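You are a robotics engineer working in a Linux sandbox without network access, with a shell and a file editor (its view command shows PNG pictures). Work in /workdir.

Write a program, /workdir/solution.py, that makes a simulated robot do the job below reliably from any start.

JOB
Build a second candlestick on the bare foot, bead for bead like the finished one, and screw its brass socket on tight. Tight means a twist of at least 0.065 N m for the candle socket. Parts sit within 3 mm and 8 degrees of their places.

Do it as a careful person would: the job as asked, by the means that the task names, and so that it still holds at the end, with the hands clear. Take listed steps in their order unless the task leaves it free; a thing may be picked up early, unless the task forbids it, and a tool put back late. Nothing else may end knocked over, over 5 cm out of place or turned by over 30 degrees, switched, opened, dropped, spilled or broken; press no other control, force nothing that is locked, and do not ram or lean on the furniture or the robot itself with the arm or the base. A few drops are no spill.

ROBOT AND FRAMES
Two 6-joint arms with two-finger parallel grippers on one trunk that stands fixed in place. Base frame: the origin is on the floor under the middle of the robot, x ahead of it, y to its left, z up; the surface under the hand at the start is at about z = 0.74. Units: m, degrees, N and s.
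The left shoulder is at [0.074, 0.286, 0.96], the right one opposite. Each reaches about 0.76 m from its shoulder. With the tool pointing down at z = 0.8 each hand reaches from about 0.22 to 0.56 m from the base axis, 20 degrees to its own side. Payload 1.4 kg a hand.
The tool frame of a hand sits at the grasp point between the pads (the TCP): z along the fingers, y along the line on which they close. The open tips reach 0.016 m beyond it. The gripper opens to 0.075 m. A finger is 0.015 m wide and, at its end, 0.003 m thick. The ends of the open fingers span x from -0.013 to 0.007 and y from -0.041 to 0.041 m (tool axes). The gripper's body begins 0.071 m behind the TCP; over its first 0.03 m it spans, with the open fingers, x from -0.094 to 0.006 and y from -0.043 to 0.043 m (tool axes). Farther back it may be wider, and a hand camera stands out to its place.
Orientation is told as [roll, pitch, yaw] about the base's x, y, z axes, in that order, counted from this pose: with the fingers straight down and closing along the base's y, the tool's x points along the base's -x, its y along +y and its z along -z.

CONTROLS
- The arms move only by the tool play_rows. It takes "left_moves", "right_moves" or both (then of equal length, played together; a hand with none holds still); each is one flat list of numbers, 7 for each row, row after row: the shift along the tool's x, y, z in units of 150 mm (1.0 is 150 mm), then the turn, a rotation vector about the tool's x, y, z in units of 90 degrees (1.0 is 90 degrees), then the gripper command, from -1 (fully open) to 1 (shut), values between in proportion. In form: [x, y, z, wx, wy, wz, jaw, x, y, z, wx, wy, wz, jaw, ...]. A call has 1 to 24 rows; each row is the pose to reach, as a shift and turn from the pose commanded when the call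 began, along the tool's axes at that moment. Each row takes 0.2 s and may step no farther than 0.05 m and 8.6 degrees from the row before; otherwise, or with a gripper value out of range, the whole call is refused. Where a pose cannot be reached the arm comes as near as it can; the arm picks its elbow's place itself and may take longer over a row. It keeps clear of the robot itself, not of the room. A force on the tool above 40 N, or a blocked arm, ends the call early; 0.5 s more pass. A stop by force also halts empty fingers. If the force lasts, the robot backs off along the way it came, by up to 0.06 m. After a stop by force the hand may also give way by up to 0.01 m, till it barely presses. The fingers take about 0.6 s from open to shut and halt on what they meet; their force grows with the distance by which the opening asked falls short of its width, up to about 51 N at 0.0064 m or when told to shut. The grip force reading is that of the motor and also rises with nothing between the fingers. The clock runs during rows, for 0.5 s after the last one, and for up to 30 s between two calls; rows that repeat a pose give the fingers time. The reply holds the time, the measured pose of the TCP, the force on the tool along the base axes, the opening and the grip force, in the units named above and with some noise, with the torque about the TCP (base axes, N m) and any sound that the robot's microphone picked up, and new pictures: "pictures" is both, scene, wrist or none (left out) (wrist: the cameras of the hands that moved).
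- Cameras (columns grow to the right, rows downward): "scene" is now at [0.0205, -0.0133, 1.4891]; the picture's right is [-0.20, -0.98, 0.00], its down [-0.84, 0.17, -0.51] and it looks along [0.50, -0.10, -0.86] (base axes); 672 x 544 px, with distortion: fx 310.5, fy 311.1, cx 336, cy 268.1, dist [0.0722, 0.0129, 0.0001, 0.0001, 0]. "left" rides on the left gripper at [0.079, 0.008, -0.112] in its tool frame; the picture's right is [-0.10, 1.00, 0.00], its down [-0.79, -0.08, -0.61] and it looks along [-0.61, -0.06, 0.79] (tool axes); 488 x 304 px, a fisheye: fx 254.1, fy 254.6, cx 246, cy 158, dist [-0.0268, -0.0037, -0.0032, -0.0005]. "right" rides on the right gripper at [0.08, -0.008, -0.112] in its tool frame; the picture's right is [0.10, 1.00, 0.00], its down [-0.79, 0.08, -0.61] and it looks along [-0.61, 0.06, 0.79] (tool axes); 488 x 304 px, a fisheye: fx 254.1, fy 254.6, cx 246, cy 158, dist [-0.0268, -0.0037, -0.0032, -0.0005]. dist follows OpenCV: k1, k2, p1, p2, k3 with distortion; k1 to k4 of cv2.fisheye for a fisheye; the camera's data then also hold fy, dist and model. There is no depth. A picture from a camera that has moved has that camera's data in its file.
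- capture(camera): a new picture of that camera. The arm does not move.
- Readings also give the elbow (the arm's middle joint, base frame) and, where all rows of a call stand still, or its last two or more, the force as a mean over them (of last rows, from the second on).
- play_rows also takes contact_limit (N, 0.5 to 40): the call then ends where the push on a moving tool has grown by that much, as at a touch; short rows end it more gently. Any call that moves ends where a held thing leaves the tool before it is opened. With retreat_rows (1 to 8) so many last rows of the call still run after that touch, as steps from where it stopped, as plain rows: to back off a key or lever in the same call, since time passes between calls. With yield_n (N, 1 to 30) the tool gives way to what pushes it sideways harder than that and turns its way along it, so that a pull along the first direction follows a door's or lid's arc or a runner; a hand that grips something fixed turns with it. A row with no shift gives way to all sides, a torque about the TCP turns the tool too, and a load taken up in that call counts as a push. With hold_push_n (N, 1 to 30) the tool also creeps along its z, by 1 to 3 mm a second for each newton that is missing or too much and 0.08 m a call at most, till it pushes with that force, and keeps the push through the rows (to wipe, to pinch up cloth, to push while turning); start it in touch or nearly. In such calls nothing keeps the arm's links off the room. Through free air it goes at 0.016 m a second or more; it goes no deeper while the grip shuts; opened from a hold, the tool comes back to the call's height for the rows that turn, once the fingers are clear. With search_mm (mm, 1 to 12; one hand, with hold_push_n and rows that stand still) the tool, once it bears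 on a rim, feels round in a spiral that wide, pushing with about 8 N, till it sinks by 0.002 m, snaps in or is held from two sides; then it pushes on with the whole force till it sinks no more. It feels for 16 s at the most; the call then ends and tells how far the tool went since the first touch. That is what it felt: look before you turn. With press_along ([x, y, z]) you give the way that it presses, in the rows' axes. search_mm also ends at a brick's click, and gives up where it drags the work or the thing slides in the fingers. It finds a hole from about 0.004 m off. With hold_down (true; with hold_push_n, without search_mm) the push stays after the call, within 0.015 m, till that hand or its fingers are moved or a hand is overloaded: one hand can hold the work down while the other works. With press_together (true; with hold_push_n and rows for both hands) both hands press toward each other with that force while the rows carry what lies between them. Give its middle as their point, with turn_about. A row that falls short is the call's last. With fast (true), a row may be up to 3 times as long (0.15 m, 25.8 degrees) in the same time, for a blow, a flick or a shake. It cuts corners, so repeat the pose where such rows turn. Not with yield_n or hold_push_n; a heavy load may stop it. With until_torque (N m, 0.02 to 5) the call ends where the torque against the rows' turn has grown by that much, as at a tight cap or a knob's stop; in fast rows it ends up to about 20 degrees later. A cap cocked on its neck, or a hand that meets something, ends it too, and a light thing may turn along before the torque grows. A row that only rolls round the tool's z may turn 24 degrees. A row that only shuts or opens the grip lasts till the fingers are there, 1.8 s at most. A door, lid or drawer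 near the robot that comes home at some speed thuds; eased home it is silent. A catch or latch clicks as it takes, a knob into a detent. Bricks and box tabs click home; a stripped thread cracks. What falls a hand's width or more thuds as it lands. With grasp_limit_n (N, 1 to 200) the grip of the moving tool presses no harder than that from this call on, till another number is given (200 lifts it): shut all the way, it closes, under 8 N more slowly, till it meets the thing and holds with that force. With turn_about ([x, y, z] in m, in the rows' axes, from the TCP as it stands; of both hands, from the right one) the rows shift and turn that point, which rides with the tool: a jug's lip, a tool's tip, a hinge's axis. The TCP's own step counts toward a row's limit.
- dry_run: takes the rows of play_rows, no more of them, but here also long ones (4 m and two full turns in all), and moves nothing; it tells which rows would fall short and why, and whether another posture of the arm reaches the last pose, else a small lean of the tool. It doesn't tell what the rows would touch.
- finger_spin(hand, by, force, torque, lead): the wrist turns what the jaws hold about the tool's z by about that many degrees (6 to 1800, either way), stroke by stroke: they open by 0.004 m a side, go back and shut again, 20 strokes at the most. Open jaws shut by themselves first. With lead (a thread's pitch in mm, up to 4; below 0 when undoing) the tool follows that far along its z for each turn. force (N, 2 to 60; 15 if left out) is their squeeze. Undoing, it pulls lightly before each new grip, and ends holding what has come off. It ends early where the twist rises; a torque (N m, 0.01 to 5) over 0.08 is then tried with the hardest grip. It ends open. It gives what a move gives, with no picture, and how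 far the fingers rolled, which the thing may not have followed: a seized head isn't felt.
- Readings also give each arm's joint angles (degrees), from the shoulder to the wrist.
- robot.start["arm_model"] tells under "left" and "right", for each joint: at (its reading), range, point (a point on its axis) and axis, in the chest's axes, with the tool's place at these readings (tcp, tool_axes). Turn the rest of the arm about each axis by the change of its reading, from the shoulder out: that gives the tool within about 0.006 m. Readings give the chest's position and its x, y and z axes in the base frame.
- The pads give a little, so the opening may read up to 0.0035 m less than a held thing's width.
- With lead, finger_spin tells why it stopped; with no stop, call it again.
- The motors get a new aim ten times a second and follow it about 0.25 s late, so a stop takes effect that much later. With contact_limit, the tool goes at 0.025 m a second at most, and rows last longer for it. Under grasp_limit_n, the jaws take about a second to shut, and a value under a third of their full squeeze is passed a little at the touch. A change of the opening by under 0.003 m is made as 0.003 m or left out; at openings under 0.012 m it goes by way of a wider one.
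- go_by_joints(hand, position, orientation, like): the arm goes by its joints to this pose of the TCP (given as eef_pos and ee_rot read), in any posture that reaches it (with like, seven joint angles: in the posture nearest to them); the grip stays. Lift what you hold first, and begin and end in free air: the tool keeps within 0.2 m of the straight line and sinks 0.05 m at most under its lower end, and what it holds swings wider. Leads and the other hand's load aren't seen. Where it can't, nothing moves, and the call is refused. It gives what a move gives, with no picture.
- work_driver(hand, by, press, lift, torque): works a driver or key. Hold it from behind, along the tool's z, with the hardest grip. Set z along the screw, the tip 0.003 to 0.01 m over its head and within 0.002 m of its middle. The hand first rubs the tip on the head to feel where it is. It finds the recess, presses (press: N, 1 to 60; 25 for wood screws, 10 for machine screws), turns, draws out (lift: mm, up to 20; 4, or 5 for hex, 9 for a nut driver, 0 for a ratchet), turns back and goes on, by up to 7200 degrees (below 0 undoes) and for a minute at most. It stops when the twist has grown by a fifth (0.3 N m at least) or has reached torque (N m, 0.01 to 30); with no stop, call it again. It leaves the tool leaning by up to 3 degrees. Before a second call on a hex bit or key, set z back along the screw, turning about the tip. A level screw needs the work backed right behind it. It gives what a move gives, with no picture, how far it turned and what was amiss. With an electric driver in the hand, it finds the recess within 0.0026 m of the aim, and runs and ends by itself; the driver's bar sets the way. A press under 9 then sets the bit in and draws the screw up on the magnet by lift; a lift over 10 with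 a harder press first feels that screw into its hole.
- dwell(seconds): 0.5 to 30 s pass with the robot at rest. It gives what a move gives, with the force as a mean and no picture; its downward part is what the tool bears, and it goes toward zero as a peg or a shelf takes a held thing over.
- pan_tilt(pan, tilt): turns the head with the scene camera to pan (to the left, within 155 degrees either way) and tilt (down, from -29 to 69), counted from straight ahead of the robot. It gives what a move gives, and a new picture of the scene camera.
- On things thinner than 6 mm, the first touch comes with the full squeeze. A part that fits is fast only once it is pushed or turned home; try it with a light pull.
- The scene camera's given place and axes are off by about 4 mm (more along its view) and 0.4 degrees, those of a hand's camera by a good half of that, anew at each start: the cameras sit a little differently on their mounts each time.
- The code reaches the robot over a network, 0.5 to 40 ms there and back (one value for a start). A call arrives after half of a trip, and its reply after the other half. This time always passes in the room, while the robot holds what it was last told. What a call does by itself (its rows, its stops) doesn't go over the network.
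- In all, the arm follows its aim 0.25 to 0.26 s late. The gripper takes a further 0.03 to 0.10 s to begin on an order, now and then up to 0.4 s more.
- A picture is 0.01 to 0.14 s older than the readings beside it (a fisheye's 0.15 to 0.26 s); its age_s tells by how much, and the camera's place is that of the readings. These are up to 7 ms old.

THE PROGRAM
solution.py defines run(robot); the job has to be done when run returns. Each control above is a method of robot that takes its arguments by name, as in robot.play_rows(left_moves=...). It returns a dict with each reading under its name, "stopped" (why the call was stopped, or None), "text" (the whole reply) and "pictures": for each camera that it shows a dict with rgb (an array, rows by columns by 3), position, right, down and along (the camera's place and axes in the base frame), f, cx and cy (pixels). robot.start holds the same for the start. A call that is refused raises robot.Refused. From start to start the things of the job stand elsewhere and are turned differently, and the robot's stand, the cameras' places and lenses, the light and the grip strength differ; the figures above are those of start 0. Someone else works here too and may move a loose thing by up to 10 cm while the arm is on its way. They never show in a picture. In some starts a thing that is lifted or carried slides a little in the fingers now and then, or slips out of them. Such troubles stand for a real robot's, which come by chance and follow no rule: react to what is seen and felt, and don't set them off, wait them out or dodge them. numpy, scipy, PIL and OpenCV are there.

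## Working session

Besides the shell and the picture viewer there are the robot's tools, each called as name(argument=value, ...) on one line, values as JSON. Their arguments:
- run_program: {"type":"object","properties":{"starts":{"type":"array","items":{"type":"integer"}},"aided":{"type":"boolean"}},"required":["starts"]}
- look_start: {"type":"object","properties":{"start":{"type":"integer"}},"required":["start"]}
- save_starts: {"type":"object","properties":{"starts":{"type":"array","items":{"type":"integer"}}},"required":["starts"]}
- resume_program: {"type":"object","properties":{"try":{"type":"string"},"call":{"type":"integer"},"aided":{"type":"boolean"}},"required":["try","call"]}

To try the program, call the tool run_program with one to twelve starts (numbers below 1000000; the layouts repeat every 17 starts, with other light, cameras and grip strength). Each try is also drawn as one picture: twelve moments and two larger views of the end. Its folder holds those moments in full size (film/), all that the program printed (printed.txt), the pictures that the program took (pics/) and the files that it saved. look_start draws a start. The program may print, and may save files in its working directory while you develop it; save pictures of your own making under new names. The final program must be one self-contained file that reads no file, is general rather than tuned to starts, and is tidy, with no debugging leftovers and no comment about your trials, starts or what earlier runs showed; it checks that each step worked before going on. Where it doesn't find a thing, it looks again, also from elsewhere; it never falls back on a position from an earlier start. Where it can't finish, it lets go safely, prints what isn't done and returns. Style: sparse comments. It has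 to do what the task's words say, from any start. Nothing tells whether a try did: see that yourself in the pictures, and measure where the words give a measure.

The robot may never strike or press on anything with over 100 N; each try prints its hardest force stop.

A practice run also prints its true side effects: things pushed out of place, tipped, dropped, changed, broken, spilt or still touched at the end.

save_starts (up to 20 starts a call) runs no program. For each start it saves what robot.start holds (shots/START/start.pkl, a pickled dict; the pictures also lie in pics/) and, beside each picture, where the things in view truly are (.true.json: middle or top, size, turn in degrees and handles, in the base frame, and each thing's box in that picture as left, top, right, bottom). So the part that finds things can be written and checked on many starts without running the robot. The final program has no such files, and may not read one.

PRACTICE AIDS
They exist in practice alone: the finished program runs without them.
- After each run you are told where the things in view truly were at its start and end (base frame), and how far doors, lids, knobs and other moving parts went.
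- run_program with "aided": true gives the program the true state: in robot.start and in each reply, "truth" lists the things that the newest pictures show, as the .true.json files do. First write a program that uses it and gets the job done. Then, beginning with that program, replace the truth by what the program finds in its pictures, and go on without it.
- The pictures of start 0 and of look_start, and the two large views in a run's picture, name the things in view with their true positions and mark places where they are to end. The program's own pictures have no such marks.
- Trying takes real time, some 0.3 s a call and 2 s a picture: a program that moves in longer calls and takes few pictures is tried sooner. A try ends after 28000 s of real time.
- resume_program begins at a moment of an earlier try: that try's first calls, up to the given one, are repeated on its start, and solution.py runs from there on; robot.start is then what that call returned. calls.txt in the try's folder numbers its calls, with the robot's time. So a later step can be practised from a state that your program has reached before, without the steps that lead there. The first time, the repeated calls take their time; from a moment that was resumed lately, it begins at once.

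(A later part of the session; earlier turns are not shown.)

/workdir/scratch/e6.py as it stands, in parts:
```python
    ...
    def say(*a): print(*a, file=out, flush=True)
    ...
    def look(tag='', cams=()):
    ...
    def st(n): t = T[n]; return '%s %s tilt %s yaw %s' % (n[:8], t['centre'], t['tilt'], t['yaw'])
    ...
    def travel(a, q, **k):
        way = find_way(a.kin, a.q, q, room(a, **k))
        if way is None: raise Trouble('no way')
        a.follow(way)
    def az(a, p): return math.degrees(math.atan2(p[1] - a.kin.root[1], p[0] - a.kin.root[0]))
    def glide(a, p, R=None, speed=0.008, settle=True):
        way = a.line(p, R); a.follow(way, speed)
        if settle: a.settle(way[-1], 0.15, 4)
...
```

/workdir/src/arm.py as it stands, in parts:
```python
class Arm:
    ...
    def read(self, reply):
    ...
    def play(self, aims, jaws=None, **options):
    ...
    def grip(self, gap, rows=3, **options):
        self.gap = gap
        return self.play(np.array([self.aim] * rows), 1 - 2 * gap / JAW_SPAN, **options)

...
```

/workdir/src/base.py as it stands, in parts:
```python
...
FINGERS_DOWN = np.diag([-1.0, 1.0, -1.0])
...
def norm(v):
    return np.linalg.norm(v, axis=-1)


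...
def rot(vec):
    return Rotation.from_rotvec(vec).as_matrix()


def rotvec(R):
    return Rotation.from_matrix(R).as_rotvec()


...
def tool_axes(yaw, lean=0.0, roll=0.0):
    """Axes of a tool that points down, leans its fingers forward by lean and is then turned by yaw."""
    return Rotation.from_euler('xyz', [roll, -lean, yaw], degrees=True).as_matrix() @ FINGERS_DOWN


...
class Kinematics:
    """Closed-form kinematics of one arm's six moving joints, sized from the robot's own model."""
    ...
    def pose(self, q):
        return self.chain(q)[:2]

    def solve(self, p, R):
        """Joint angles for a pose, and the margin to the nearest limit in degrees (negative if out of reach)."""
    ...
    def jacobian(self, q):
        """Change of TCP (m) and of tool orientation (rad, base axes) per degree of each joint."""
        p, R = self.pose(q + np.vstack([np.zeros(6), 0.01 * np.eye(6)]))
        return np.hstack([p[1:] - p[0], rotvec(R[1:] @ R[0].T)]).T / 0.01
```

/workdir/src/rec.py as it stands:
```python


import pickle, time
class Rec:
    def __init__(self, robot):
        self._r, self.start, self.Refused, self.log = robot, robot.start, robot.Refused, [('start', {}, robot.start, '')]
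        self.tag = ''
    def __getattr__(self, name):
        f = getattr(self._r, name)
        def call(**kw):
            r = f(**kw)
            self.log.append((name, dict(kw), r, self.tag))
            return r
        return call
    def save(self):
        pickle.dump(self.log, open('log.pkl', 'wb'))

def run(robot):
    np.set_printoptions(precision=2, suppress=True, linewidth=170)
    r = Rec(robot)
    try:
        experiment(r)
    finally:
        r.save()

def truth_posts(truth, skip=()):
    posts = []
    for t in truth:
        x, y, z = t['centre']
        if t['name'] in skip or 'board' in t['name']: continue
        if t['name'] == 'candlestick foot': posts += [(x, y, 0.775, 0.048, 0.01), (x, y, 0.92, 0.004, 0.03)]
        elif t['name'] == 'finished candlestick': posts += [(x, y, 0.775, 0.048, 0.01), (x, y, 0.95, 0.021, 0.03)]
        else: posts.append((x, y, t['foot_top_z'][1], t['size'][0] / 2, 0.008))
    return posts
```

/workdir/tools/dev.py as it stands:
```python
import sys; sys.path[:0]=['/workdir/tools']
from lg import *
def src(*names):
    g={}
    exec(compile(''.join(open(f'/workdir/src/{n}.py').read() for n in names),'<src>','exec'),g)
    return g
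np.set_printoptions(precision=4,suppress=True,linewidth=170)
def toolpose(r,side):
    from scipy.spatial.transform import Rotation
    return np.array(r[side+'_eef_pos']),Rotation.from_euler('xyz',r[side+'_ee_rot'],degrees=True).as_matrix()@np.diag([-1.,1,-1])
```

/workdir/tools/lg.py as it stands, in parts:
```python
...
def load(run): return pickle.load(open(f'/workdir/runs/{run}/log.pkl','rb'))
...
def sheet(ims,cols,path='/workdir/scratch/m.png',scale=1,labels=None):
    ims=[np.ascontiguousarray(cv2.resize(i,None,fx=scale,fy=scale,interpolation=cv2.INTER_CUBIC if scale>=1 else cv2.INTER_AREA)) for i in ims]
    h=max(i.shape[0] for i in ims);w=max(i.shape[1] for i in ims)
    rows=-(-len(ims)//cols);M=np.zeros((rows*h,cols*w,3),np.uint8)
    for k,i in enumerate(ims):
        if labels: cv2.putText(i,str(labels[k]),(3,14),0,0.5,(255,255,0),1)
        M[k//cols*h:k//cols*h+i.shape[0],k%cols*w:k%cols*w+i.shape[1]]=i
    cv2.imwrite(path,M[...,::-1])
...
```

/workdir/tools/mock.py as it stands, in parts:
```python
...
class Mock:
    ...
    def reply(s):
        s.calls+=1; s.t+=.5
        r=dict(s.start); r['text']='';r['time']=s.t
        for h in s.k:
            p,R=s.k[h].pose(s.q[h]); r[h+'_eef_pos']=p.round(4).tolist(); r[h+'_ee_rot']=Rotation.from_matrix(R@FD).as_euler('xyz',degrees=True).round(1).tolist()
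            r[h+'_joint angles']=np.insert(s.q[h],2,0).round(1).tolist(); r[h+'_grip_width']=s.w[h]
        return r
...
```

```bash
cd /workdir; cat runs/010_start4/notes.txt | cut -c1-260
```

```text
held 0.0053 34.8 candlest [0.504, 0.039, 0.834] tilt 0 yaw -90.0
up candlest [0.489, 0.028, 0.846] tilt 5 yaw -92.0 [0.49 0.03 0.9 ] [-9.1, -8.0, -9.5]
over candlest [0.29, -0.064, 0.856] tilt 2 yaw -87.0 [ 0.29 -0.06  0.92]
down candlest [0.282, -0.071, 0.824] tilt 0 yaw -87.0 [ 0.29 -0.07  0.88] [-0.4, -1.2, 10.0] [ 0.18  0.59  1.18 -6.96 -0.85 -0.6 ]
down candlest [0.283, -0.071, 0.824] tilt 0 yaw -87.0 [ 0.29 -0.07  0.88] [-1.1, 0.6, 6.8] [-0.31 -0.49  1.13 -7.5   0.74  0.66]
down candlest [0.283, -0.07, 0.824] tilt 0 yaw -87.0 [ 0.29 -0.07  0.88] [-5.1, -5.8, 17.3] [ 0.24  3.15  1.6  -8.33 -0.81  0.58]
down candlest [0.293, -0.06, 0.831] tilt 10 yaw -87.0 [ 0.3  -0.05  0.89] [-3.8, -2.5, 13.7] [-0.26  3.25  2.18 -3.83  0.87 -0.57]
free candlest [0.283, -0.07, 0.824] tilt 0 yaw -88.0
== blue round bead right 10
at blue rou [0.518, -0.079, 0.764] tilt 0 yaw 4.0 [ 0.52 -0.08  0.77]
held 0.0326 13.6 blue rou [0.515, -0.072, 0.764] tilt 0 yaw 4.0
up blue rou [0.516, -0.073, 0.799] tilt 1 yaw 4.0 rel mm [-3.57  6.48  7.15]
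observer (np.float64(0.25995722884435724), array([ 64.57, -18.79, 141.45,  -0.48,  71.47, -11.31]), 0.2166963924577108, array([ 0.57, -0.8 , -0.21]))
align blue rou [0.285, -0.08, 0.939] tilt 1 yaw 23.0 miss [ -2.  10. -13.]
align blue rou [0.285, -0.069, 0.926] tilt 1 yaw 24.0 miss [-2. -1. -0.]
align blue rou [0.282, -0.071, 0.924] tilt 1 yaw 24.0 miss [1. 1. 2.]
align blue rou [0.283, -0.071, 0.925] tilt 1 yaw 24.0 miss [0. 1. 1.]
down blue rou [0.283, -0.07, 0.914] tilt 1 yaw 24.0 candlest [0.283, -0.07, 0.824] tilt 0 yaw -88.0 [-0.2, -0.4, 2.4]
down blue rou [0.282, -0.071, 0.899] tilt 1 yaw 24.0 candlest [0.283, -0.07, 0.824] tilt 0 yaw -88.0 [0.5, -0.9, 1.2]
down blue rou [0.282, -0.071, 0.869] tilt 1 yaw 24.0 candlest [0.283, -0.07, 0.824] tilt 0 yaw -88.0 [-1.0, 0.3, 3.0]
free blue rou [0.283, -0.071, 0.776] tilt 0 yaw 24.0 candlest [0.283, -0.07, 0.824] tilt 0 yaw -88.0 []
== brass spacer bead0 left 5
at brass sp [0.405, 0.139, 0.755] tilt 0 yaw -90.0 [0.4  0.14 0.77]
held 0.0 44.1 brass sp [0.404, 0.138, 0.755] tilt 0 yaw -90.0
up brass sp [0.404, 0.138, 0.755] tilt 0 yaw -90.0 rel mm [ 0.06 -0.85 49.65]
observer (np.float64(0.33261908958354447), array([  2.46,  13.01, 147.46, -37.26,  22.46, -31.18]), 0.21571493608069567, array([-0.3 ,  0.89,  0.35]))
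align brass sp [0.404, 0.138, 0.755] tilt 0 yaw -90.0 miss [-121.  -208.   162.5]
```

View /workdir/runs/010_start4/film.png

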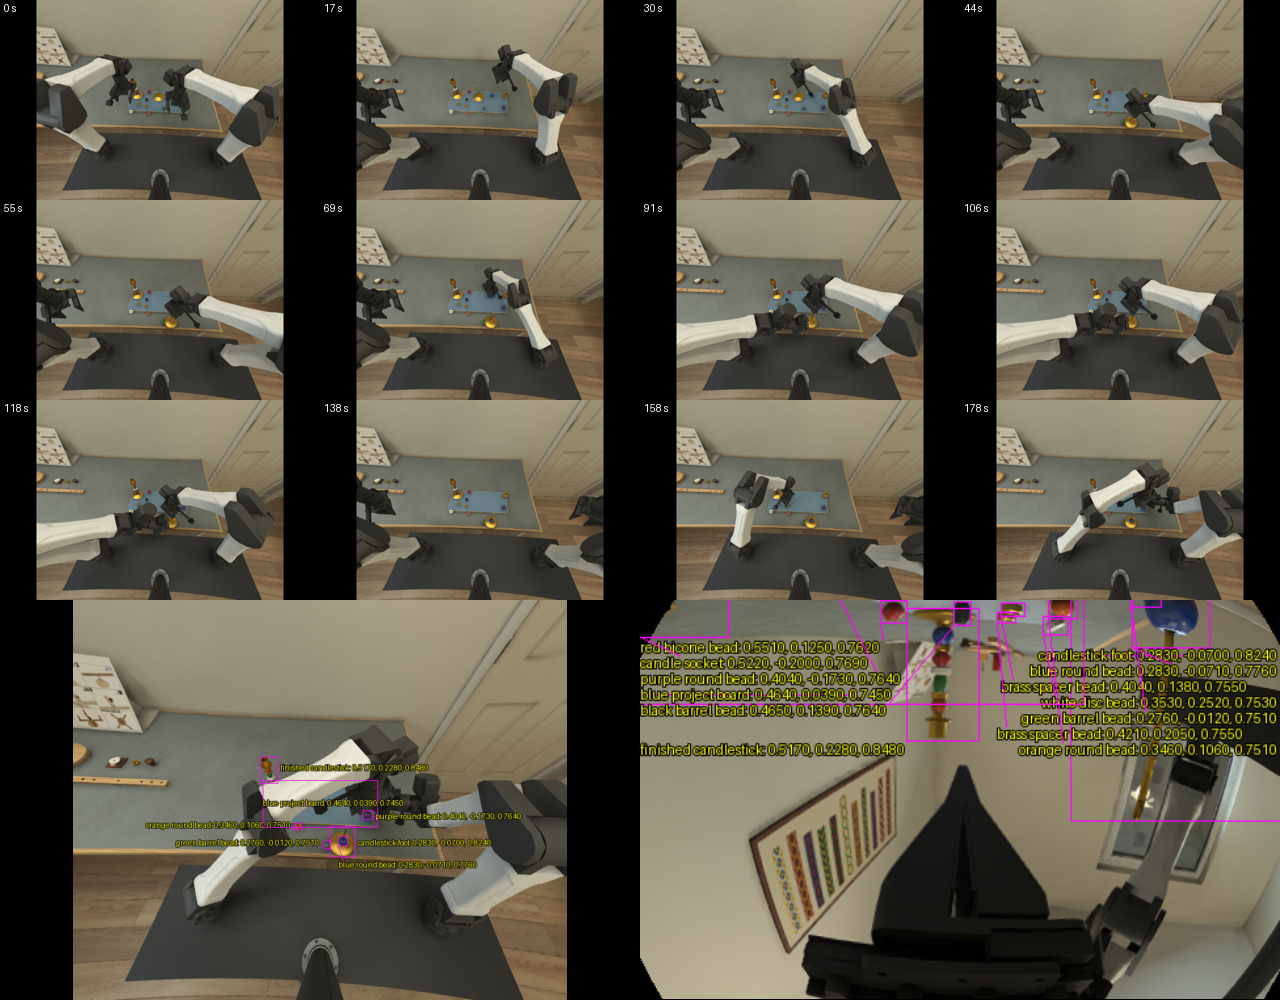

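```bash
cd /workdir; python3 - <<'E'
import sys; sys.path.insert(0,'tools')
from dev import *
L=load('010_start4'); last=None; ims=[];labs=[]
for i,(n,kw,r,tag) in enumerate(L):
    for t in r.get('truth') or []:
        if 'green' in t['name'] and t['centre']!=last: last=t['centre']; print(i,n,tag,last,t['tilt'])
    if n=='capture' and kw['camera']!='scene': ims.append(r['pictures'][kw['camera']]['rgb']); labs.append(f"{i} {tag[:14]} {kw['camera']}")
print(labs)
sel=[1,5,6,8,15,16,19,20,25]
sheet([ims[i] for i in sel],3,labels=[labs[i] for i in sel])
E
```

```text
0 start  [0.386, -0.011, 0.764] 0
24 play_rows  [0.275, -0.014, 0.751] 90
27 play_rows  [0.276, -0.012, 0.751] 90
33 play_rows  [0.276, -0.01, 0.751] 90
35 play_rows  [0.276, -0.012, 0.751] 90
['10 prefoot right', '17 atfoot right', '20 foot held right', '23 foot up right', '26 foot over right', '43 pre blue round right', '50 at blue round  right', '53 held blue roun right', '56 up blue round  right', '62 align blue rou left', '63 align blue rou right', '67 align blue rou left', '68 align blue rou right', '75 align blue rou left', '76 align blue rou right', '82 align blue rou left', '83 align blue rou right', '90 down blue roun left', '91 down blue roun right', '94 down blue roun left', '95 down blue roun right', '98 down blue roun left', '99 down blue roun right', '102 free blue roun left', '103 free blue roun right', '115 pre brass spac left', '121 at brass space left', '124 held brass spa left', '127 up brass space left', '133 align brass sp left', '134 align brass sp right']
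```

View /workdir/scratch/m.png

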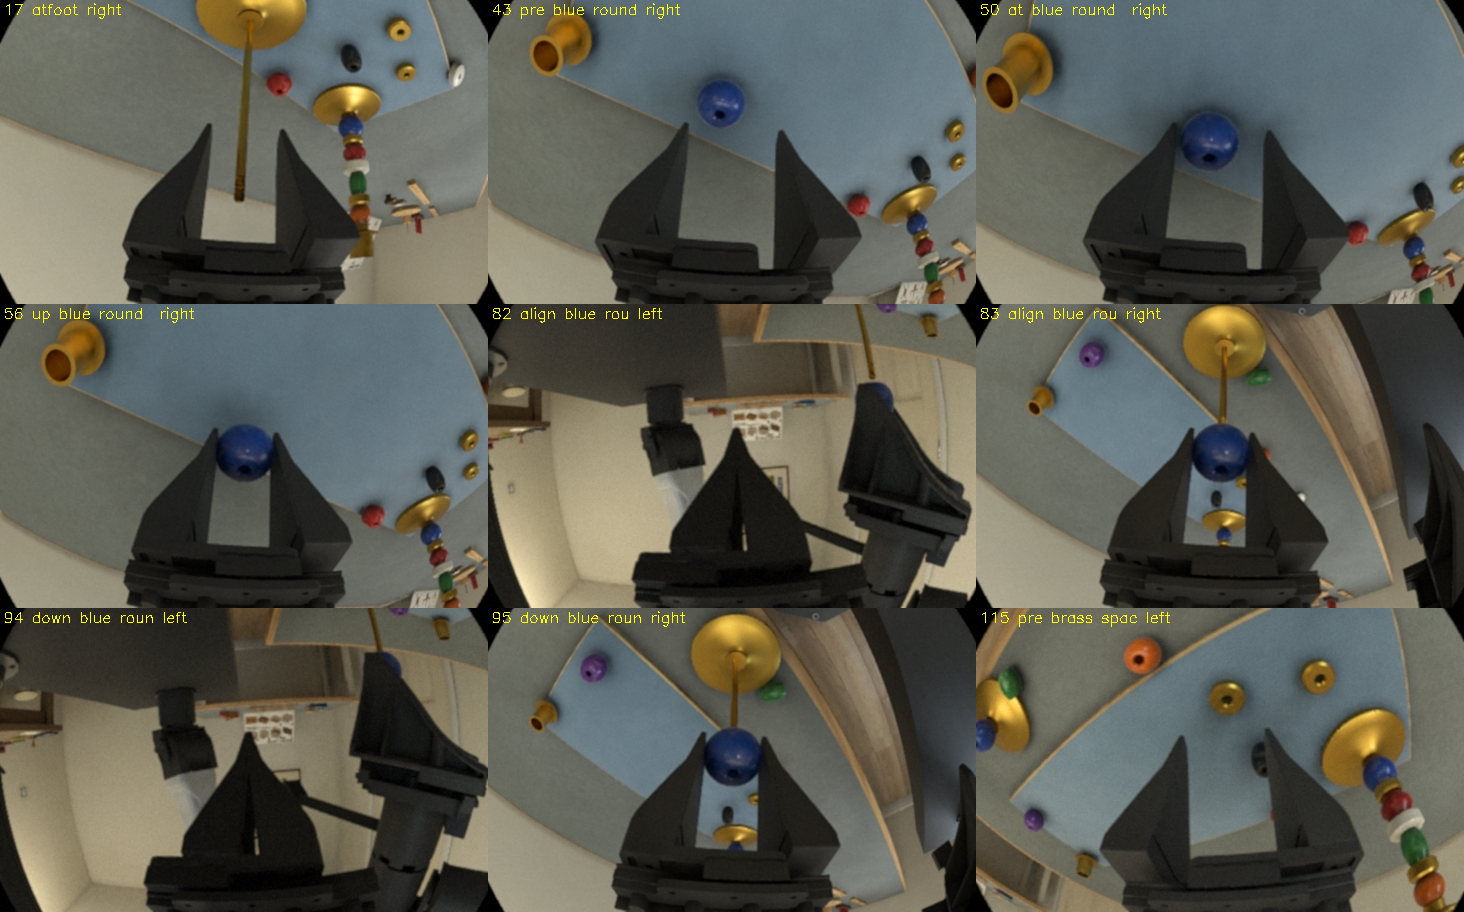

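```bash
cd /workdir; python3 - <<'E'
import sys; sys.path.insert(0,'tools')
from dev import *
globals().update(src('base'))
np.set_printoptions(precision=2)
L=load('010_start4'); k=Kinematics(L[0][2],'right'); off=np.array([-1.85,1.2,-1.9,2.3,-2.85,-3.5])
for i,(n,kw,r,tag) in enumerate(L[:42]):
    if n=='go_by_joints' and kw['hand']=='right':
        p,R=np.array(kw['position']),Rotation.from_euler('xyz',kw['orientation'],degrees=True).as_matrix()@FINGERS_DOWN
    if n=='play_rows' and 'right_moves' in kw:
        row=np.array(kw['right_moves'][-7:]); p,R=p+R@row[:3]*.15,R@rot(row[3:6]*np.pi/2)
        aim=k.solve(p,R)[0]; q=np.delete(r['right_joint angles'],2)
        J=k.jacobian(q+off)
        if i>15: print(i,aim-q,'lever',J[2]*57.3,r['right_ft_force'],r['right_torque'])
E
```

```text
18 [ 0.15 -0.01  1.06 -0.02 -0.14 -0.01] lever [ 0.   -0.54 -0.33 -0.08  0.   -0.  ] [1.4, -0.3, 2.2] [0.14, 0.15, 0.06]
21 [ 0.57 -0.66 -2.4  -0.85  0.9   0.7 ] lever [ 0.   -0.52 -0.31 -0.06  0.   -0.  ] [-9.1, -8.0, -9.5] [0.1, -0.13, 0.06]
24 [ 0.37 -3.48  0.28 -3.75  0.81  0.5 ] lever [ 0.   -0.31 -0.3  -0.06  0.    0.  ] [4.4, 4.0, -4.8] [-0.05, 0.06, 0.06]
27 [ 0.17  0.6   1.2  -6.96 -0.85 -0.59] lever [ 0.   -0.3  -0.29 -0.06 -0.    0.  ] [-0.4, -1.2, 10.0] [-0.23, 0.12, -0.08]
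29 [-0.32 -0.48  1.17 -7.49  0.76  0.68] lever [ 0.   -0.31 -0.29 -0.06  0.   -0.  ] [-1.1, 0.6, 6.8] [-0.22, 0.21, 0.04]
31 [ 0.27  3.08  1.61 -8.31 -0.82  0.58] lever [ 0.   -0.31 -0.29 -0.06 -0.    0.  ] [-5.1, -5.8, 17.3] [-0.26, 0.16, 0.0]
33 [-0.23  3.22  2.15 -3.83  0.84 -0.56] lever [ 0.   -0.33 -0.31 -0.08  0.   -0.  ] [-3.8, -2.5, 13.7] [-0.15, 0.16, 0.0]
35 [-0.23  0.82  0.65 -1.13  0.84 -0.46] lever [ 0.   -0.33 -0.3  -0.08  0.   -0.  ] [-0.2, 1.1, 2.1] [-0.01, 0.12, -0.01]
36 [-0.23 -1.57 -0.92  0.61  0.84 -0.36] lever [ 0.   -0.29 -0.32 -0.08  0.   -0.  ] [-1.3, -0.3, -3.2] [0.07, 0.01, -0.01]
40 [-0.33 -1.37 -0.82  0.61  0.54 -0.36] lever [ 0.   -0.29 -0.32 -0.08  0.   -0.  ] [1.0, 0.4, -2.5] [0.07, 0.0, 0.03]
41 [-0.62  1.89 -2.17  1.72 -0.55  0.49] lever [ 0.   -0.49 -0.25  0.   -0.    0.  ] [-8.6, -4.8, -1.2] [0.0, -0.06, 0.04]
```

```bash
cd /workdir; python3 - <<'E'
s=open('scratch/e6.py').read()
head=s[:s.index("    look()\n    a = Rt")]
open('scratch/head.py','w').write(head)
body='''
    def more(r): return [l for l in r['text'].split('\\n') if not l.startswith(('time', 'left', 'right', 'chest', 'head'))]
    def carry(a, p, R, step=0.04):
        p0, R0 = a.kin.pose(a.q); n = 1 + int(norm(p - p0) / step); turn = rotvec(R @ R0.T)
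        for t in list(np.linspace(0, 1, n + 1)[1:]) + [1, 1]:
            goal = a.kin.solve(p0 + (p - p0) * t, rot(turn * t) @ R0)[0]
            aim = a.aim + (goal - a.q) * 0.9
            a.play(np.array([a.aim + (aim - a.aim) * u for u in (.15, .4, .65, .85, 1, 1)]))
            say('  carry', (a.kin.pose(a.q)[0] - a.kin.pose(goal)[0]) * 1000, a.aim - a.q)
    look()
    a = Rt; F = 'candlestick foot'
    c = np.array(T[F]['centre']); p = c + [0, 0, 0.03]; R = tool_axes(az(a, c), 30)
    a.grip(0.04)
    travel(a, a.kin.solve(p - 0.06 * R[:, 2], R)[0]); glide(a, p)
    r = a.grip(0, rows=6, grasp_limit_n=50); look('foot held', ['right']); say('held', a.width, r['right_finger_force'], st(F))
    carry(a, p + [0, 0, 0.06], R, 0.02); look('foot up', ['right']); say('up', st(F), a.kin.pose(a.q)[0], a.reply['right_ft_force'])
    spot = np.array([0.303, -0.09, p[2] + 0.06]); R2 = tool_axes(az(a, spot), 30)
    carry(a, spot, R2); look('foot over', ['right']); say('over', st(F), a.kin.pose(a.q)[0])
    carry(a, spot - [0, 0, 0.072], R2, 0.02); look('foot down'); say('down', st(F), a.kin.pose(a.q)[0], a.reply['right_ft_force'], a.aim - a.q)
    a.play(np.array([a.aim + (a.q - a.aim) * u for u in (.3, .6, 1, 1)])); look(); say('relaxed', st(F))
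    a.grip(0.04, rows=4); glide(a, a.kin.pose(a.q)[0] - 0.06 * R2[:, 2], settle=False); look(); say('free', st(F))
    name = 'candle socket'
    c = np.array(T[name]['centre']); R = tool_axes(az(a, c), 0); p = c + [0, 0, 0.013] + R @ [-0.0035, 0.0065, 0]
    a.grip(0.05); travel(a, a.kin.solve(p + [0, 0, .04], R)[0]); look('pre socket', ['right']); glide(a, p); look('at socket', ['right'])
    a.grip(0, rows=6, grasp_limit_n=20); a.gap = 0.028; say('held', a.width)
    glide(a, p + [-0.02, 0, 0.04]); look('up socket', ['right'])
    pp, RR = a.kin.pose(a.q); rel = RR.T @ (T[name]['centre'] - pp); say('up', st(name), 'rel mm', rel * 1000)
    tip = np.array(T[F]['centre']) + [0, 0, 0.084]; h = 0.019
    R = tool_axes(az(a, tip), 0); goal = tip + [0, 0, h + 0.02] - R @ rel
    travel(a, a.kin.solve(goal, R)[0], skip=[name], load=np.array([[*rel, 0.024]]))
    for k in range(5):
        look('align socket', ['right'])
        tip = np.array(T[F]['centre']) + [0, 0, 0.084]
        miss = tip + [0, 0, h + 0.004] - T[name]['centre']; say('align', st(name), 'miss', miss * 1000)
        if k and norm(miss[:2]) < .0006: break
        glide(a, a.kin.pose(a.q)[0] + miss, R, 0.005)
    for dz in (0.003, 0.003, 0.003):
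        glide(a, a.kin.pose(a.q)[0] - [0, 0, dz], R, 0.003, settle=False)
        look('down socket', ['right']); say('down', st(name), st(F), a.reply['right_ft_force'], a.aim - a.q, a.kin.pose(a.q)[0] * 1000)
    say('calls', len(robot.log))
    for by in (180, 360, 720, 720, 720):
        r = a.read(robot.finger_spin(hand='right', by=by, force=15, torque=0.07, lead=1.25)); look('spin', ['right'])
        say('spin', by, more(r), st(name), st(F), r['right_torque'], a.kin.pose(a.q)[0] * 1000, a.q, a.width, r['time'])
'''
open('scratch/e7.py','w').write(head+body)
E
cat src/base.py src/camera.py src/space.py src/arm.py src/rec.py scratch/e7.py > solution.py; python3 -m py_compile solution.py
```

```text
(no output)
```

run_program(starts=[4], aided=true)

```text
start 4: the program ran to its end; ended at 185 s after 111 calls; force stops 0; side effects: none; picture: runs/011_start4/film.png
truly, at the start (base frame, m): candlestick foot middle [0.504, 0.038, 0.834], turned -90.0 degrees; blue round bead middle [0.518, -0.079, 0.764], turned 4.0 degrees; brass spacer bead middle [0.405, 0.139, 0.755], turned -90.0 degrees; red bicone bead middle [0.551, 0.125, 0.762], turned -78.0 degrees; white disc bead middle [0.353, 0.252, 0.753], turned -29.0 degrees; green barrel bead middle [0.386, -0.011, 0.764], turned 38.0 degrees; brass spacer bead middle [0.421, 0.205, 0.755], turned 85.0 degrees; orange round bead middle [0.346, 0.106, 0.751], turned 103.0 degrees; candle socket middle [0.522, -0.2, 0.769], turned -104.0 degrees; finished candlestick middle [0.517, 0.228, 0.848], turned -90.0 degrees; purple round bead middle [0.404, -0.173, 0.764], turned -90.0 degrees; black barrel bead middle [0.465, 0.139, 0.764], turned -90.0 degrees; blue project board middle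 [0.464, 0.039, 0.745], turned -90.0 degrees
truly, at the end (base frame, m): candlestick foot middle [0.307, -0.091, 0.824], turned -87.0 degrees; blue round bead middle [0.518, -0.079, 0.764], turned 4.0 degrees; brass spacer bead middle [0.405, 0.139, 0.755], turned -90.0 degrees; red bicone bead middle [0.551, 0.125, 0.762], turned -78.0 degrees; white disc bead middle [0.353, 0.252, 0.753], turned -29.0 degrees; green barrel bead middle [0.386, -0.011, 0.764], turned 38.0 degrees; brass spacer bead middle [0.421, 0.205, 0.755], turned 85.0 degrees; orange round bead middle [0.346, 0.106, 0.751], turned 103.0 degrees; candle socket middle [0.307, -0.091, 0.923], turned -125.0 degrees; purple round bead middle [0.404, -0.173, 0.764], turned -90.0 degrees; blue project board middle [0.464, 0.039, 0.745], turned -90.0 degrees; black barrel bead middle [0.465, 0.139, 0.764], turned -90.0 degrees; finished candlestick middle [0.517, 0.228, 0.848], turned -90.0 degrees
```

```bash
cd /workdir; cat runs/011_start4/notes.txt | cut -c1-420
```

```text
held 0.0048 56.8 candlest [0.504, 0.039, 0.834] tilt 0 yaw -91.0
  carry [ -3.59  -3.6  -18.87] [ 0.2  -2.06 -1.52  1.62 -1.13  0.05]
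  carry [-10.03  -7.55 -12.7 ] [ 0.29 -2.58 -1.59 -1.21 -0.78  0.02]
  carry [ -4.59  -3.89 -10.56] [ 0.38 -2.64 -2.73 -1.39 -0.56  0.03]
  carry [-2.5  -1.63  1.59] [ 0.39 -2.66 -1.93 -2.68 -0.43  0.02]
  carry [-1.49 -1.15  2.87] [ 0.44 -2.75 -1.01 -3.85 -0.3   0.05]
up candlest [0.5, 0.039, 0.894] tilt 1 yaw -96.0 [0.5  0.04 0.93] [-0.1, -0.8, -6.1]
  carry [  6.48   3.25 -12.34] [ 0.54 -5.09  0.43 -4.33 -0.39 -0.16]
  carry [2.83 0.96 0.35] [ 0.58 -4.62 -0.01 -4.47 -0.53 -0.53]
  carry [3.47 2.52 3.19] [ 0.46 -4.21 -0.04 -4.52 -0.81 -0.67]
  carry [3.84 1.91 2.32] [ 0.47 -3.74 -0.36 -4.25 -0.96 -0.72]
  carry [4.75 3.65 1.4 ] [ 0.43 -3.81 -0.18 -4.07 -0.89 -0.56]
  carry [4.24 4.9  4.21] [ 0.2  -3.49  0.18 -4.1  -0.77 -0.32]
  carry [-2.13 -0.23  0.07] [ 0.04 -2.87 -0.5  -3.91 -0.62 -0.07]
  carry [-1.75 -0.81 -0.42] [ 0.01 -2.46 -1.01 -3.74 -0.49  0.12]
over candlest [0.299, -0.093, 0.885] tilt 1 yaw -93.0 [ 0.3  -0.09  0.92]
  carry [ 2.02  1.73 12.9 ] [ 0.03 -1.15 -0.01 -4.7  -0.45  0.17]
  carry [-0.09  0.8   5.7 ] [-0.07 -0.18 -0.6  -4.11 -0.39  0.26]
  carry [0.92 1.56 4.03] [-0.13 -0.31 -0.05 -4.5  -0.32  0.37]
  carry [2.27 2.04 8.5 ] [-0.07  0.52  0.46 -4.98 -0.15  0.55]
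  carry [2.47 1.87 8.05] [ 0.02  1.47  1.1  -5.74 -0.02  0.65]
  carry [2.02 2.58 7.64] [-0.03  2.43  1.59 -6.24  0.12  0.74]
down candlest [0.302, -0.09, 0.824] tilt 0 yaw -93.0 [ 0.31 -0.09  0.86] [-4.8, -5.0, 17.4] [-0.03  2.43  1.59 -6.24  0.12  0.74]
relaxed candlest [0.302, -0.09, 0.824] tilt 0 yaw -93.0
free candlest [0.302, -0.09, 0.824] tilt 0 yaw -93.0
held 0.0273
up candle s [0.498, -0.19, 0.803] tilt 0 yaw -103.0 rel mm [ 4.47  4.82 18.57]
align candle s [0.303, -0.095, 0.946] tilt 0 yaw -74.0 miss [ -1.   5. -15.]
align candle s [0.303, -0.088, 0.932] tilt 0 yaw -74.0 miss [-1. -2. -1.]
align candle s [0.302, -0.089, 0.931] tilt 0 yaw -74.0 miss [ 0. -1. -0.]
align candle s [0.302, -0.089, 0.931] tilt 0 yaw -74.0 miss [ 0. -1. -0.]
align candle s [0.302, -0.089, 0.93] tilt 0 yaw -74.0 miss [ 0. -1.  1.]
down candle s [0.302, -0.089, 0.928] tilt 0 yaw -74.0 candlest [0.302, -0.09, 0.824] tilt 0 yaw -93.0 [3.3, 3.7, -0.2] [-0.09 -1.84  0.75 -0.87 -0.03 -0.78] [309.01 -84.14 948.17]
down candle s [0.303, -0.088, 0.926] tilt 0 yaw -74.0 candlest [0.302, -0.09, 0.824] tilt 0 yaw -93.0 [-2.4, -1.8, 1.5] [-0.1   1.19  0.45 -0.65  0.81 -0.73] [310.08 -83.64 945.11]
down candle s [0.302, -0.09, 0.923] tilt 0 yaw -73.0 candlest [0.302, -0.09, 0.824] tilt 0 yaw -93.0 [-1.2, -2.4, 1.1] [-0.07  1.32  0.08 -0.83  0.6  -0.66] [309.66 -85.17 941.45]
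calls 97
spin 180 ['fingers rolled: 7.0', 'strokes: 2', 'stopped: the twist at the wrist rose to the torque asked for'] candle s [0.303, -0.09, 0.923] tilt 0 yaw -83.0 candlest [0.303, -0.09, 0.824] tilt 0 yaw -93.0 [0.05, 0.06, -0.06] [309.85 -85.82 941.97] [39.54 22.73 85.9  71.58 90.17  8.5 ] 0.0422 133.1
spin 360 ['fingers rolled: 19.0', 'strokes: 2', 'stopped: the twist at the wrist rose to the torque asked for'] candle s [0.303, -0.09, 0.923] tilt 0 yaw -105.0 candlest [0.303, -0.09, 0.824] tilt 0 yaw -92.0 [0.02, 0.01, -0.06] [309.88 -86.67 942.43] [37.07 21.83 87.09 71.77 90.55 28.69] 0.042 147.1
spin 720 ['fingers rolled: 7.0', 'strokes: 2', 'stopped: the twist at the wrist rose to the torque asked for'] candle s [0.305, -0.09, 0.923] tilt 0 yaw -114.0 candlest [0.305, -0.09, 0.824] tilt 0 yaw -89.0 [0.01, -0.02, -0.06] [311.64 -87.88 942.61] [35.91 21.29 87.79 71.79 90.77 36.8 ] 0.0425 159.7
spin 720 ['fingers rolled: 6.0', 'strokes: 2', 'stopped: the twist at the wrist rose to the torque asked for'] candle s [0.306, -0.09, 0.923] tilt 0 yaw -121.0 candlest [0.306, -0.09, 0.824] tilt 0 yaw -88.0 [-0.01, 0.02, -0.02] [312.41 -88.23 942.89] [35.   20.31 89.02 71.51 90.88 45.19] 0.0433 172.3
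spin 720 ['fingers rolled: 6.0', 'strokes: 2', 'stopped: the twist at the wrist rose to the torque asked for'] candle s [0.307, -0.091, 0.923] tilt 0 yaw -125.0 candlest [0.307, -0.091, 0.824] tilt 0 yaw -87.0 [0.03, -0.03, -0.02] [312.39 -89.32 942.82] [34.3  19.2  90.49 71.29 91.18 53.09] 0.0431 185.2
```

```bash
cd /workdir; cat > tools/pics.py <<'E'
import sys; sys.path.insert(0,'/workdir/tools')
from dev import *
def pics(run):
    return [(i,tag,c,p,r) for i,(n,kw,r,tag) in enumerate(load(run)) for c,p in (r.get('pictures') or {}).items()]
if __name__=='__main__':
    P=[x for x in pics(sys.argv[1]) if x[2]!='scene']
    if len(sys.argv)==2: print([(i,t[:12],c[0]) for i,t,c,_,_ in P]); sys.exit()
    want=[int(a) for a in sys.argv[2].split(',')]; P=[x for x in P if x[0] in want]
    if len(sys.argv)>3:
        x0,y0,x1,y1,sc,cols=map(int,sys.argv[3].split(','))
    else: x0,y0,x1,y1,sc,cols=0,0,488,304,1,3
    sheet([p['rgb'][y0:y1,x0:x1] for _,_,_,p,_ in P],cols,scale=sc,labels=[f'{i} {t}' for i,t,_,_,_ in P])
E
python3 tools/pics.py 011_start4; python3 - <<'E'
import sys; sys.path.insert(0,'/workdir/tools')
from dev import *
L=load('011_start4')
print([r['text'] for n,kw,r,t in L if n=='finger_spin'][0])
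E
python3 tools/pics.py 011_start4 58,63,68,87,96,99,102,111 170,20,320,230,2,4
```

```text
[(0, '', 'r'), (0, '', 'l'), (16, 'foot held', 'r'), (23, 'foot up', 'r'), (33, 'foot over', 'r'), (49, 'pre socket', 'r'), (56, 'at socket', 'r'), (62, 'up socket', 'r'), (65, 'align socket', 'r'), (72, 'align socket', 'r'), (78, 'align socket', 'r'), (82, 'align socket', 'r'), (86, 'align socket', 'r'), (90, 'down socket', 'r'), (93, 'down socket', 'r'), (96, 'down socket', 'r'), (99, 'spin', 'r'), (102, 'spin', 'r'), (105, 'spin', 'r'), (108, 'spin', 'r'), (111, 'spin', 'r')]
time: 133.1
left_eef_pos: [0.2271, 0.4708, 1.0032]
left_ee_rot: [-3.2, -15.2, 34.0]
left_ft_force: [-0.4, 0.2, -0.2]
left_mean force: [0.68, 0.36, 0.55]
left_torque: [0.03, 0.07, 0.01]
left_grip_width: 0.075
left_finger_force: 0.0
left_joint angles: [-47.8, -10.7, 0.0, 108.2, 68.4, 83.3, -13.5]
left_elbow: [0.041, 0.2791, 1.219]
right_eef_pos: [0.3079, -0.0809, 0.9396]
right_ee_rot: [-2.7, -2.0, 29.4]
right_ft_force: [-0.1, 0.5, -0.1]
right_mean force: [0.19, -0.04, 0.04]
right_torque: [0.05, 0.06, -0.06]
right_grip_width: 0.0422
right_finger_force: 0.0
right_joint angles: [41.4, 21.5, 0.0, 87.8, 69.3, 93.0, 12.0]
right_elbow: [0.1469, -0.2229, 1.2059]
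chest position: [0.0, 0.0001, 0.96]
chest axes: [[1.0, 0.0, 0.0], [0.0, 1.0, 0.0], [0.0, 0.0, 1.0]]
head pan, tilt: [2.9, 57.5]
fingers rolled: 7.0
strokes: 2
stopped: the twist at the wrist rose to the torque asked for
```

```bash
cd /workdir; python3 tools/pics.py 011_start4 49,56,62,86,96,99,102,111 160,0,330,220,2,4
```

```text
(no output)
```

View /workdir/scratch/m.png

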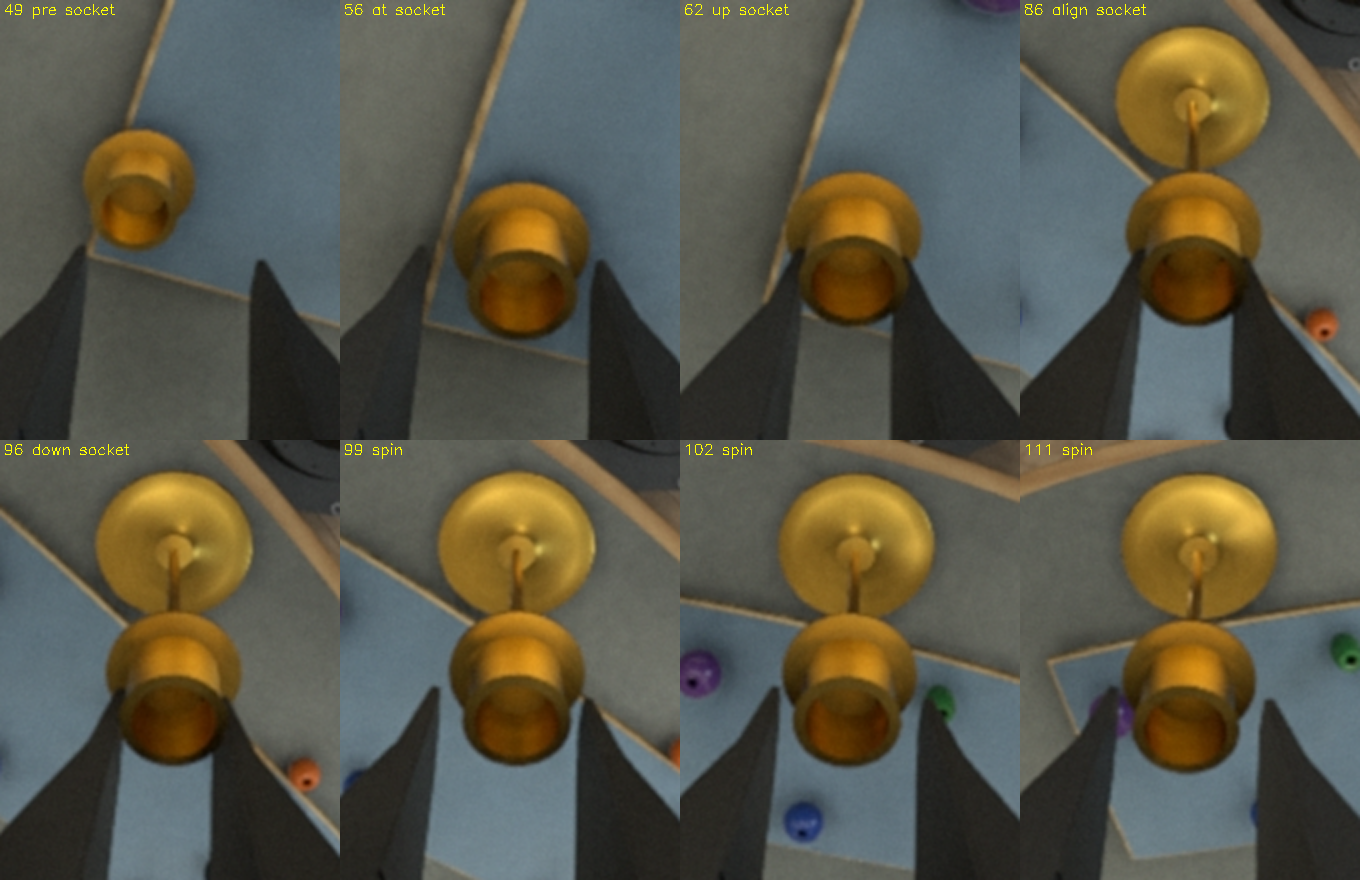

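```bash
cd /workdir; sed -n 90,100p runs/011_start4/calls.txt | cut -c1-200; cat > solution.py <<'E'
import numpy as np
def run(robot):
    def show(tag, r):
        T={t['name']:t for t in robot.capture(camera='scene')['truth']+robot.capture(camera='right')['truth']}
        print(tag,[l for l in r['text'].split('\n') if not l.startswith(('time', 'left', 'right', 'chest', 'head'))],
          [(T[n]['centre'],T[n]['yaw'],T[n]['tilt']) for n in('candle socket','candlestick foot')],r['right_torque'],r['right_eef_pos'],r['right_joint angles'][-1],r['right_grip_width'],r['time'])
    for kw in (dict(by=180,force=15,lead=1.25),dict(by=180,force=15),dict(by=360,force=15,lead=1.25,torque=0.2),dict(by=720,force=15,lead=1.25,torque=0.2),dict(by=720,force=15,lead=1.25,torque=0.2)):
        show(kw,robot.finger_spin(hand='right',**kw))
E
```

```text
90 116.9 s capture
91 118.8 s play_rows
92 118.8 s capture
93 118.8 s capture
94 121.1 s play_rows
95 121.1 s capture
96 121.1 s capture
97 133.1 s finger_spin
98 133.1 s capture
99 133.1 s capture
100 147.1 s finger_spin
```

resume_program(try="011_start4", call=94, aided=true)

```text
start 4: the program ran to its end; ended at 360 s after 15 calls; force stops 0; side effects: cs cup is still touched; picture: runs/012_start4/film.png
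truly, at the start (base frame, m): candlestick foot middle [0.504, 0.038, 0.834], turned -90.0 degrees; blue round bead middle [0.518, -0.079, 0.764], turned 4.0 degrees; brass spacer bead middle [0.405, 0.139, 0.755], turned -90.0 degrees; red bicone bead middle [0.551, 0.125, 0.762], turned -78.0 degrees; white disc bead middle [0.353, 0.252, 0.753], turned -29.0 degrees; green barrel bead middle [0.386, -0.011, 0.764], turned 38.0 degrees; brass spacer bead middle [0.421, 0.205, 0.755], turned 85.0 degrees; orange round bead middle [0.346, 0.106, 0.751], turned 103.0 degrees; candle socket middle [0.522, -0.2, 0.769], turned -104.0 degrees; finished candlestick middle [0.517, 0.228, 0.848], turned -90.0 degrees; purple round bead middle [0.404, -0.173, 0.764], turned -90.0 degrees; black barrel bead middle [0.465, 0.139, 0.764], turned -90.0 degrees; blue project board middle [0.464, 0.039, 0.745], turned -90.0 degrees
truly, at the end (base frame, m): candlestick foot middle [0.302, -0.091, 0.824], turned -94.0 degrees; blue round bead middle [0.518, -0.079, 0.764], turned 4.0 degrees; brass spacer bead middle [0.405, 0.139, 0.755], turned -90.0 degrees; red bicone bead middle [0.551, 0.125, 0.762], turned -78.0 degrees; white disc bead middle [0.353, 0.252, 0.753], turned -29.0 degrees; green barrel bead middle [0.386, -0.011, 0.764], turned 38.0 degrees; brass spacer bead middle [0.421, 0.205, 0.755], turned 85.0 degrees; orange round bead middle [0.346, 0.106, 0.751], turned 103.0 degrees; candle socket middle [0.302, -0.091, 0.922], turned 169.0 degrees; purple round bead middle [0.404, -0.173, 0.764], turned -90.0 degrees; blue project board middle [0.464, 0.039, 0.745], turned -90.0 degrees; black barrel bead middle [0.465, 0.139, 0.764], turned -90.0 degrees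; finished candlestick middle [0.517, 0.228, 0.848], turned -90.0 degrees
{'by': 180, 'force': 15, 'lead': 1.25} ['fingers rolled: 112.0', 'strokes: 5'] [([0.302, -0.09, 0.922], 178.0, 0), ([0.302, -0.09, 0.824], -94.0, 0)] [-0.01, 0.04, 0.02] [0.3075, -0.0845, 0.9147] 117.1 0.075 200.8
{'by': 180, 'force': 15} ['fingers rolled: 3.0', 'strokes: 3', 'stopped: the arm has no room for the strokes'] [([0.301, -0.09, 0.923], 180.0, 0), ([0.302, -0.09, 0.824], -94.0, 0)] [0.0, 0.11, -0.01] [0.3034, -0.0894, 0.9019] 117.5 0.0389 233.1
{'by': 360, 'force': 15, 'lead': 1.25, 'torque': 0.2} ['fingers rolled: 3.0', 'strokes: 3', 'stopped: the arm has no room for the strokes'] [([0.302, -0.091, 0.923], 179.0, 0), ([0.302, -0.091, 0.824], -94.0, 0)] [-0.01, 0.12, 0.05] [0.3035, -0.0926, 0.889] 117.4 0.0374 262.5
{'by': 720, 'force': 15, 'lead': 1.25, 'torque': 0.2} ['fingers rolled: 3.0', 'strokes: 3'] [([0.302, -0.09, 0.922], -176.0, 0), ([0.302, -0.09, 0.824], -94.0, 0)] [-0.02, 0.07, 0.04] [0.3056, -0.0925, 0.8836] 117.1 0.0746 327.6
{'by': 720, 'force': 15, 'lead': 1.25, 'torque': 0.2} ['fingers rolled: 3.0', 'strokes: 3', 'stopped: the arm has no room for the strokes'] [([0.302, -0.091, 0.922], 169.0, 0), ([0.302, -0.091, 0.824], -94.0, 0)] [-0.07, 0.12, 0.03] [0.3036, -0.0923, 0.8785] 117.2 0.0365 359.7
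```

```bash
cd /workdir
python3 - <<'E'
import sys; sys.path.insert(0,'/workdir/tools')
from pics import *
P=pics('009_start4')
ims=[];labs=[]
for i,t,c,p,r in P:
    if t!='look': continue
    L=None
print([(i,c) for i,t,c,p,r in P if t=='look'])
P2=pics('010_start4')
im=[p['rgb'] for i,t,c,p,r in P2 if i==56][0].astype(float)
print(im[150:152,205:225].mean(0).round().astype(int).T)
print(im[112:128,243:246].mean(1).round().astype(int).T)
im=[p['rgb'] for i,t,c,p,r in P2 if i==82][0].astype(float)
print(im[250:251,160:190].mean(0).round().astype(int).T)
E
cat tools/close.py; python3 tools/pics.py 009_start4 | cut -c1-600
```

```text
[(8, 'left'), (10, 'left'), (13, 'left'), (16, 'left'), (19, 'left'), (22, 'left'), (25, 'left'), (28, 'left'), (33, 'right'), (35, 'right'), (37, 'right'), (40, 'right'), (43, 'right'), (45, 'right'), (48, 'right'), (51, 'right')]
[[33 33 34 32 34 34 31 28 28 25 19 13  6  6 10 12 11  7  6  6]
 [34 35 35 34 35 36 33 30 30 26 22 14  8 10 16 16 16 14 15 17]
 [32 32 32 32 34 35 32 32 32 30 26 21 16 18 25 28 29 30 34 40]]
[[67 67 68 69 67 66 66 61 49 39 37 36 37 37 35 30]
 [80 79 81 81 80 79 79 75 64 53 50 49 50 51 48 44]
 [86 86 86 88 88 88 92 93 87 81 79 79 81 82 82 81]]
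[[18 19 20 23 22 25 25 25 23 22 24 22 23 25 27 28 23 22 21 21 21 22 19 20 20 18 23 25 25 23]
 [13 18 17 20 21 23 21 22 20 19 23 20 20 21 24 25 21 20 18 19 21 21 18 20 21 20 22 25 24 23]
 [10 12 11 15 13 16 14 14 13 11 15 16 12 13 16 18 14 12 11 12 12 13 11 14 17 14 18 23 23 21]]
import sys; sys.path[:0]=['/workdir/tools']
from dev import *
globals().update(src('base','camera'))
L=load('009_start4'); st=L[0][2]
offs={'left':np.array([0,3.2,-2.5,2.75,3.1,-4]),'right':np.array([-1.85,1.2,-1.9,2.3,-2.85,-3.5])}
V=[]
for n,kw,r,t in L:
    if 'target' in kw:
        side=list(r['pictures'])[0]; v=View(r['pictures'][side]); k=Kinematics(st,side)
        p,R=toolpose(r,side); p2,R2=k.pose(k.solve(p,R)[0]+offs[side])
        v.p,v.R=p2+R2@R.T@(v.p-p),R2@R.T@v.R
        V.append((kw['target'][0],kw['target'][1],v))
def rect(v,c,half=0.035,res=0.0002):
    d=unit(c-v.p); u=unit(np.cross(d,UP)); w=np.cross(d,u)
    g=np.arange(-half,half,res); U,W=np.meshgrid(g,g)
    px=v.project(c+U[...,None]*u+W[...,None]*w).astype(np.float32)
    return cv2.remap((255*(v.rgb/255.)**0.75).astype(np.uint8),px[...,0],px[...,1],cv2.INTER_CUBIC)
if __name__=='__main__':
    sheet([rect(v,c) for n,c,v in V],5,labels=['%d d=%.0f el=%.0f'%(i,norm(c-v.p)*1000,90-angle(v.p-c,UP)) for i,(n,c,v) in enumerate(V)])
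[(0, '', 'r'), (0, '', 'l'), (8, 'look', 'l'), (10, 'look', 'l'), (13, 'look', 'l'), (16, 'look', 'l'), (19, 'look', 'l'), (22, 'look', 'l'), (25, 'look', 'l'), (28, 'look', 'l'), (33, 'look', 'r'), (35, 'look', 'r'), (37, 'look', 'r'), (40, 'look', 'r'), (43, 'look', 'r'), (45, 'look', 'r'), (48, 'look', 'r'), (51, 'look', 'r')]
```

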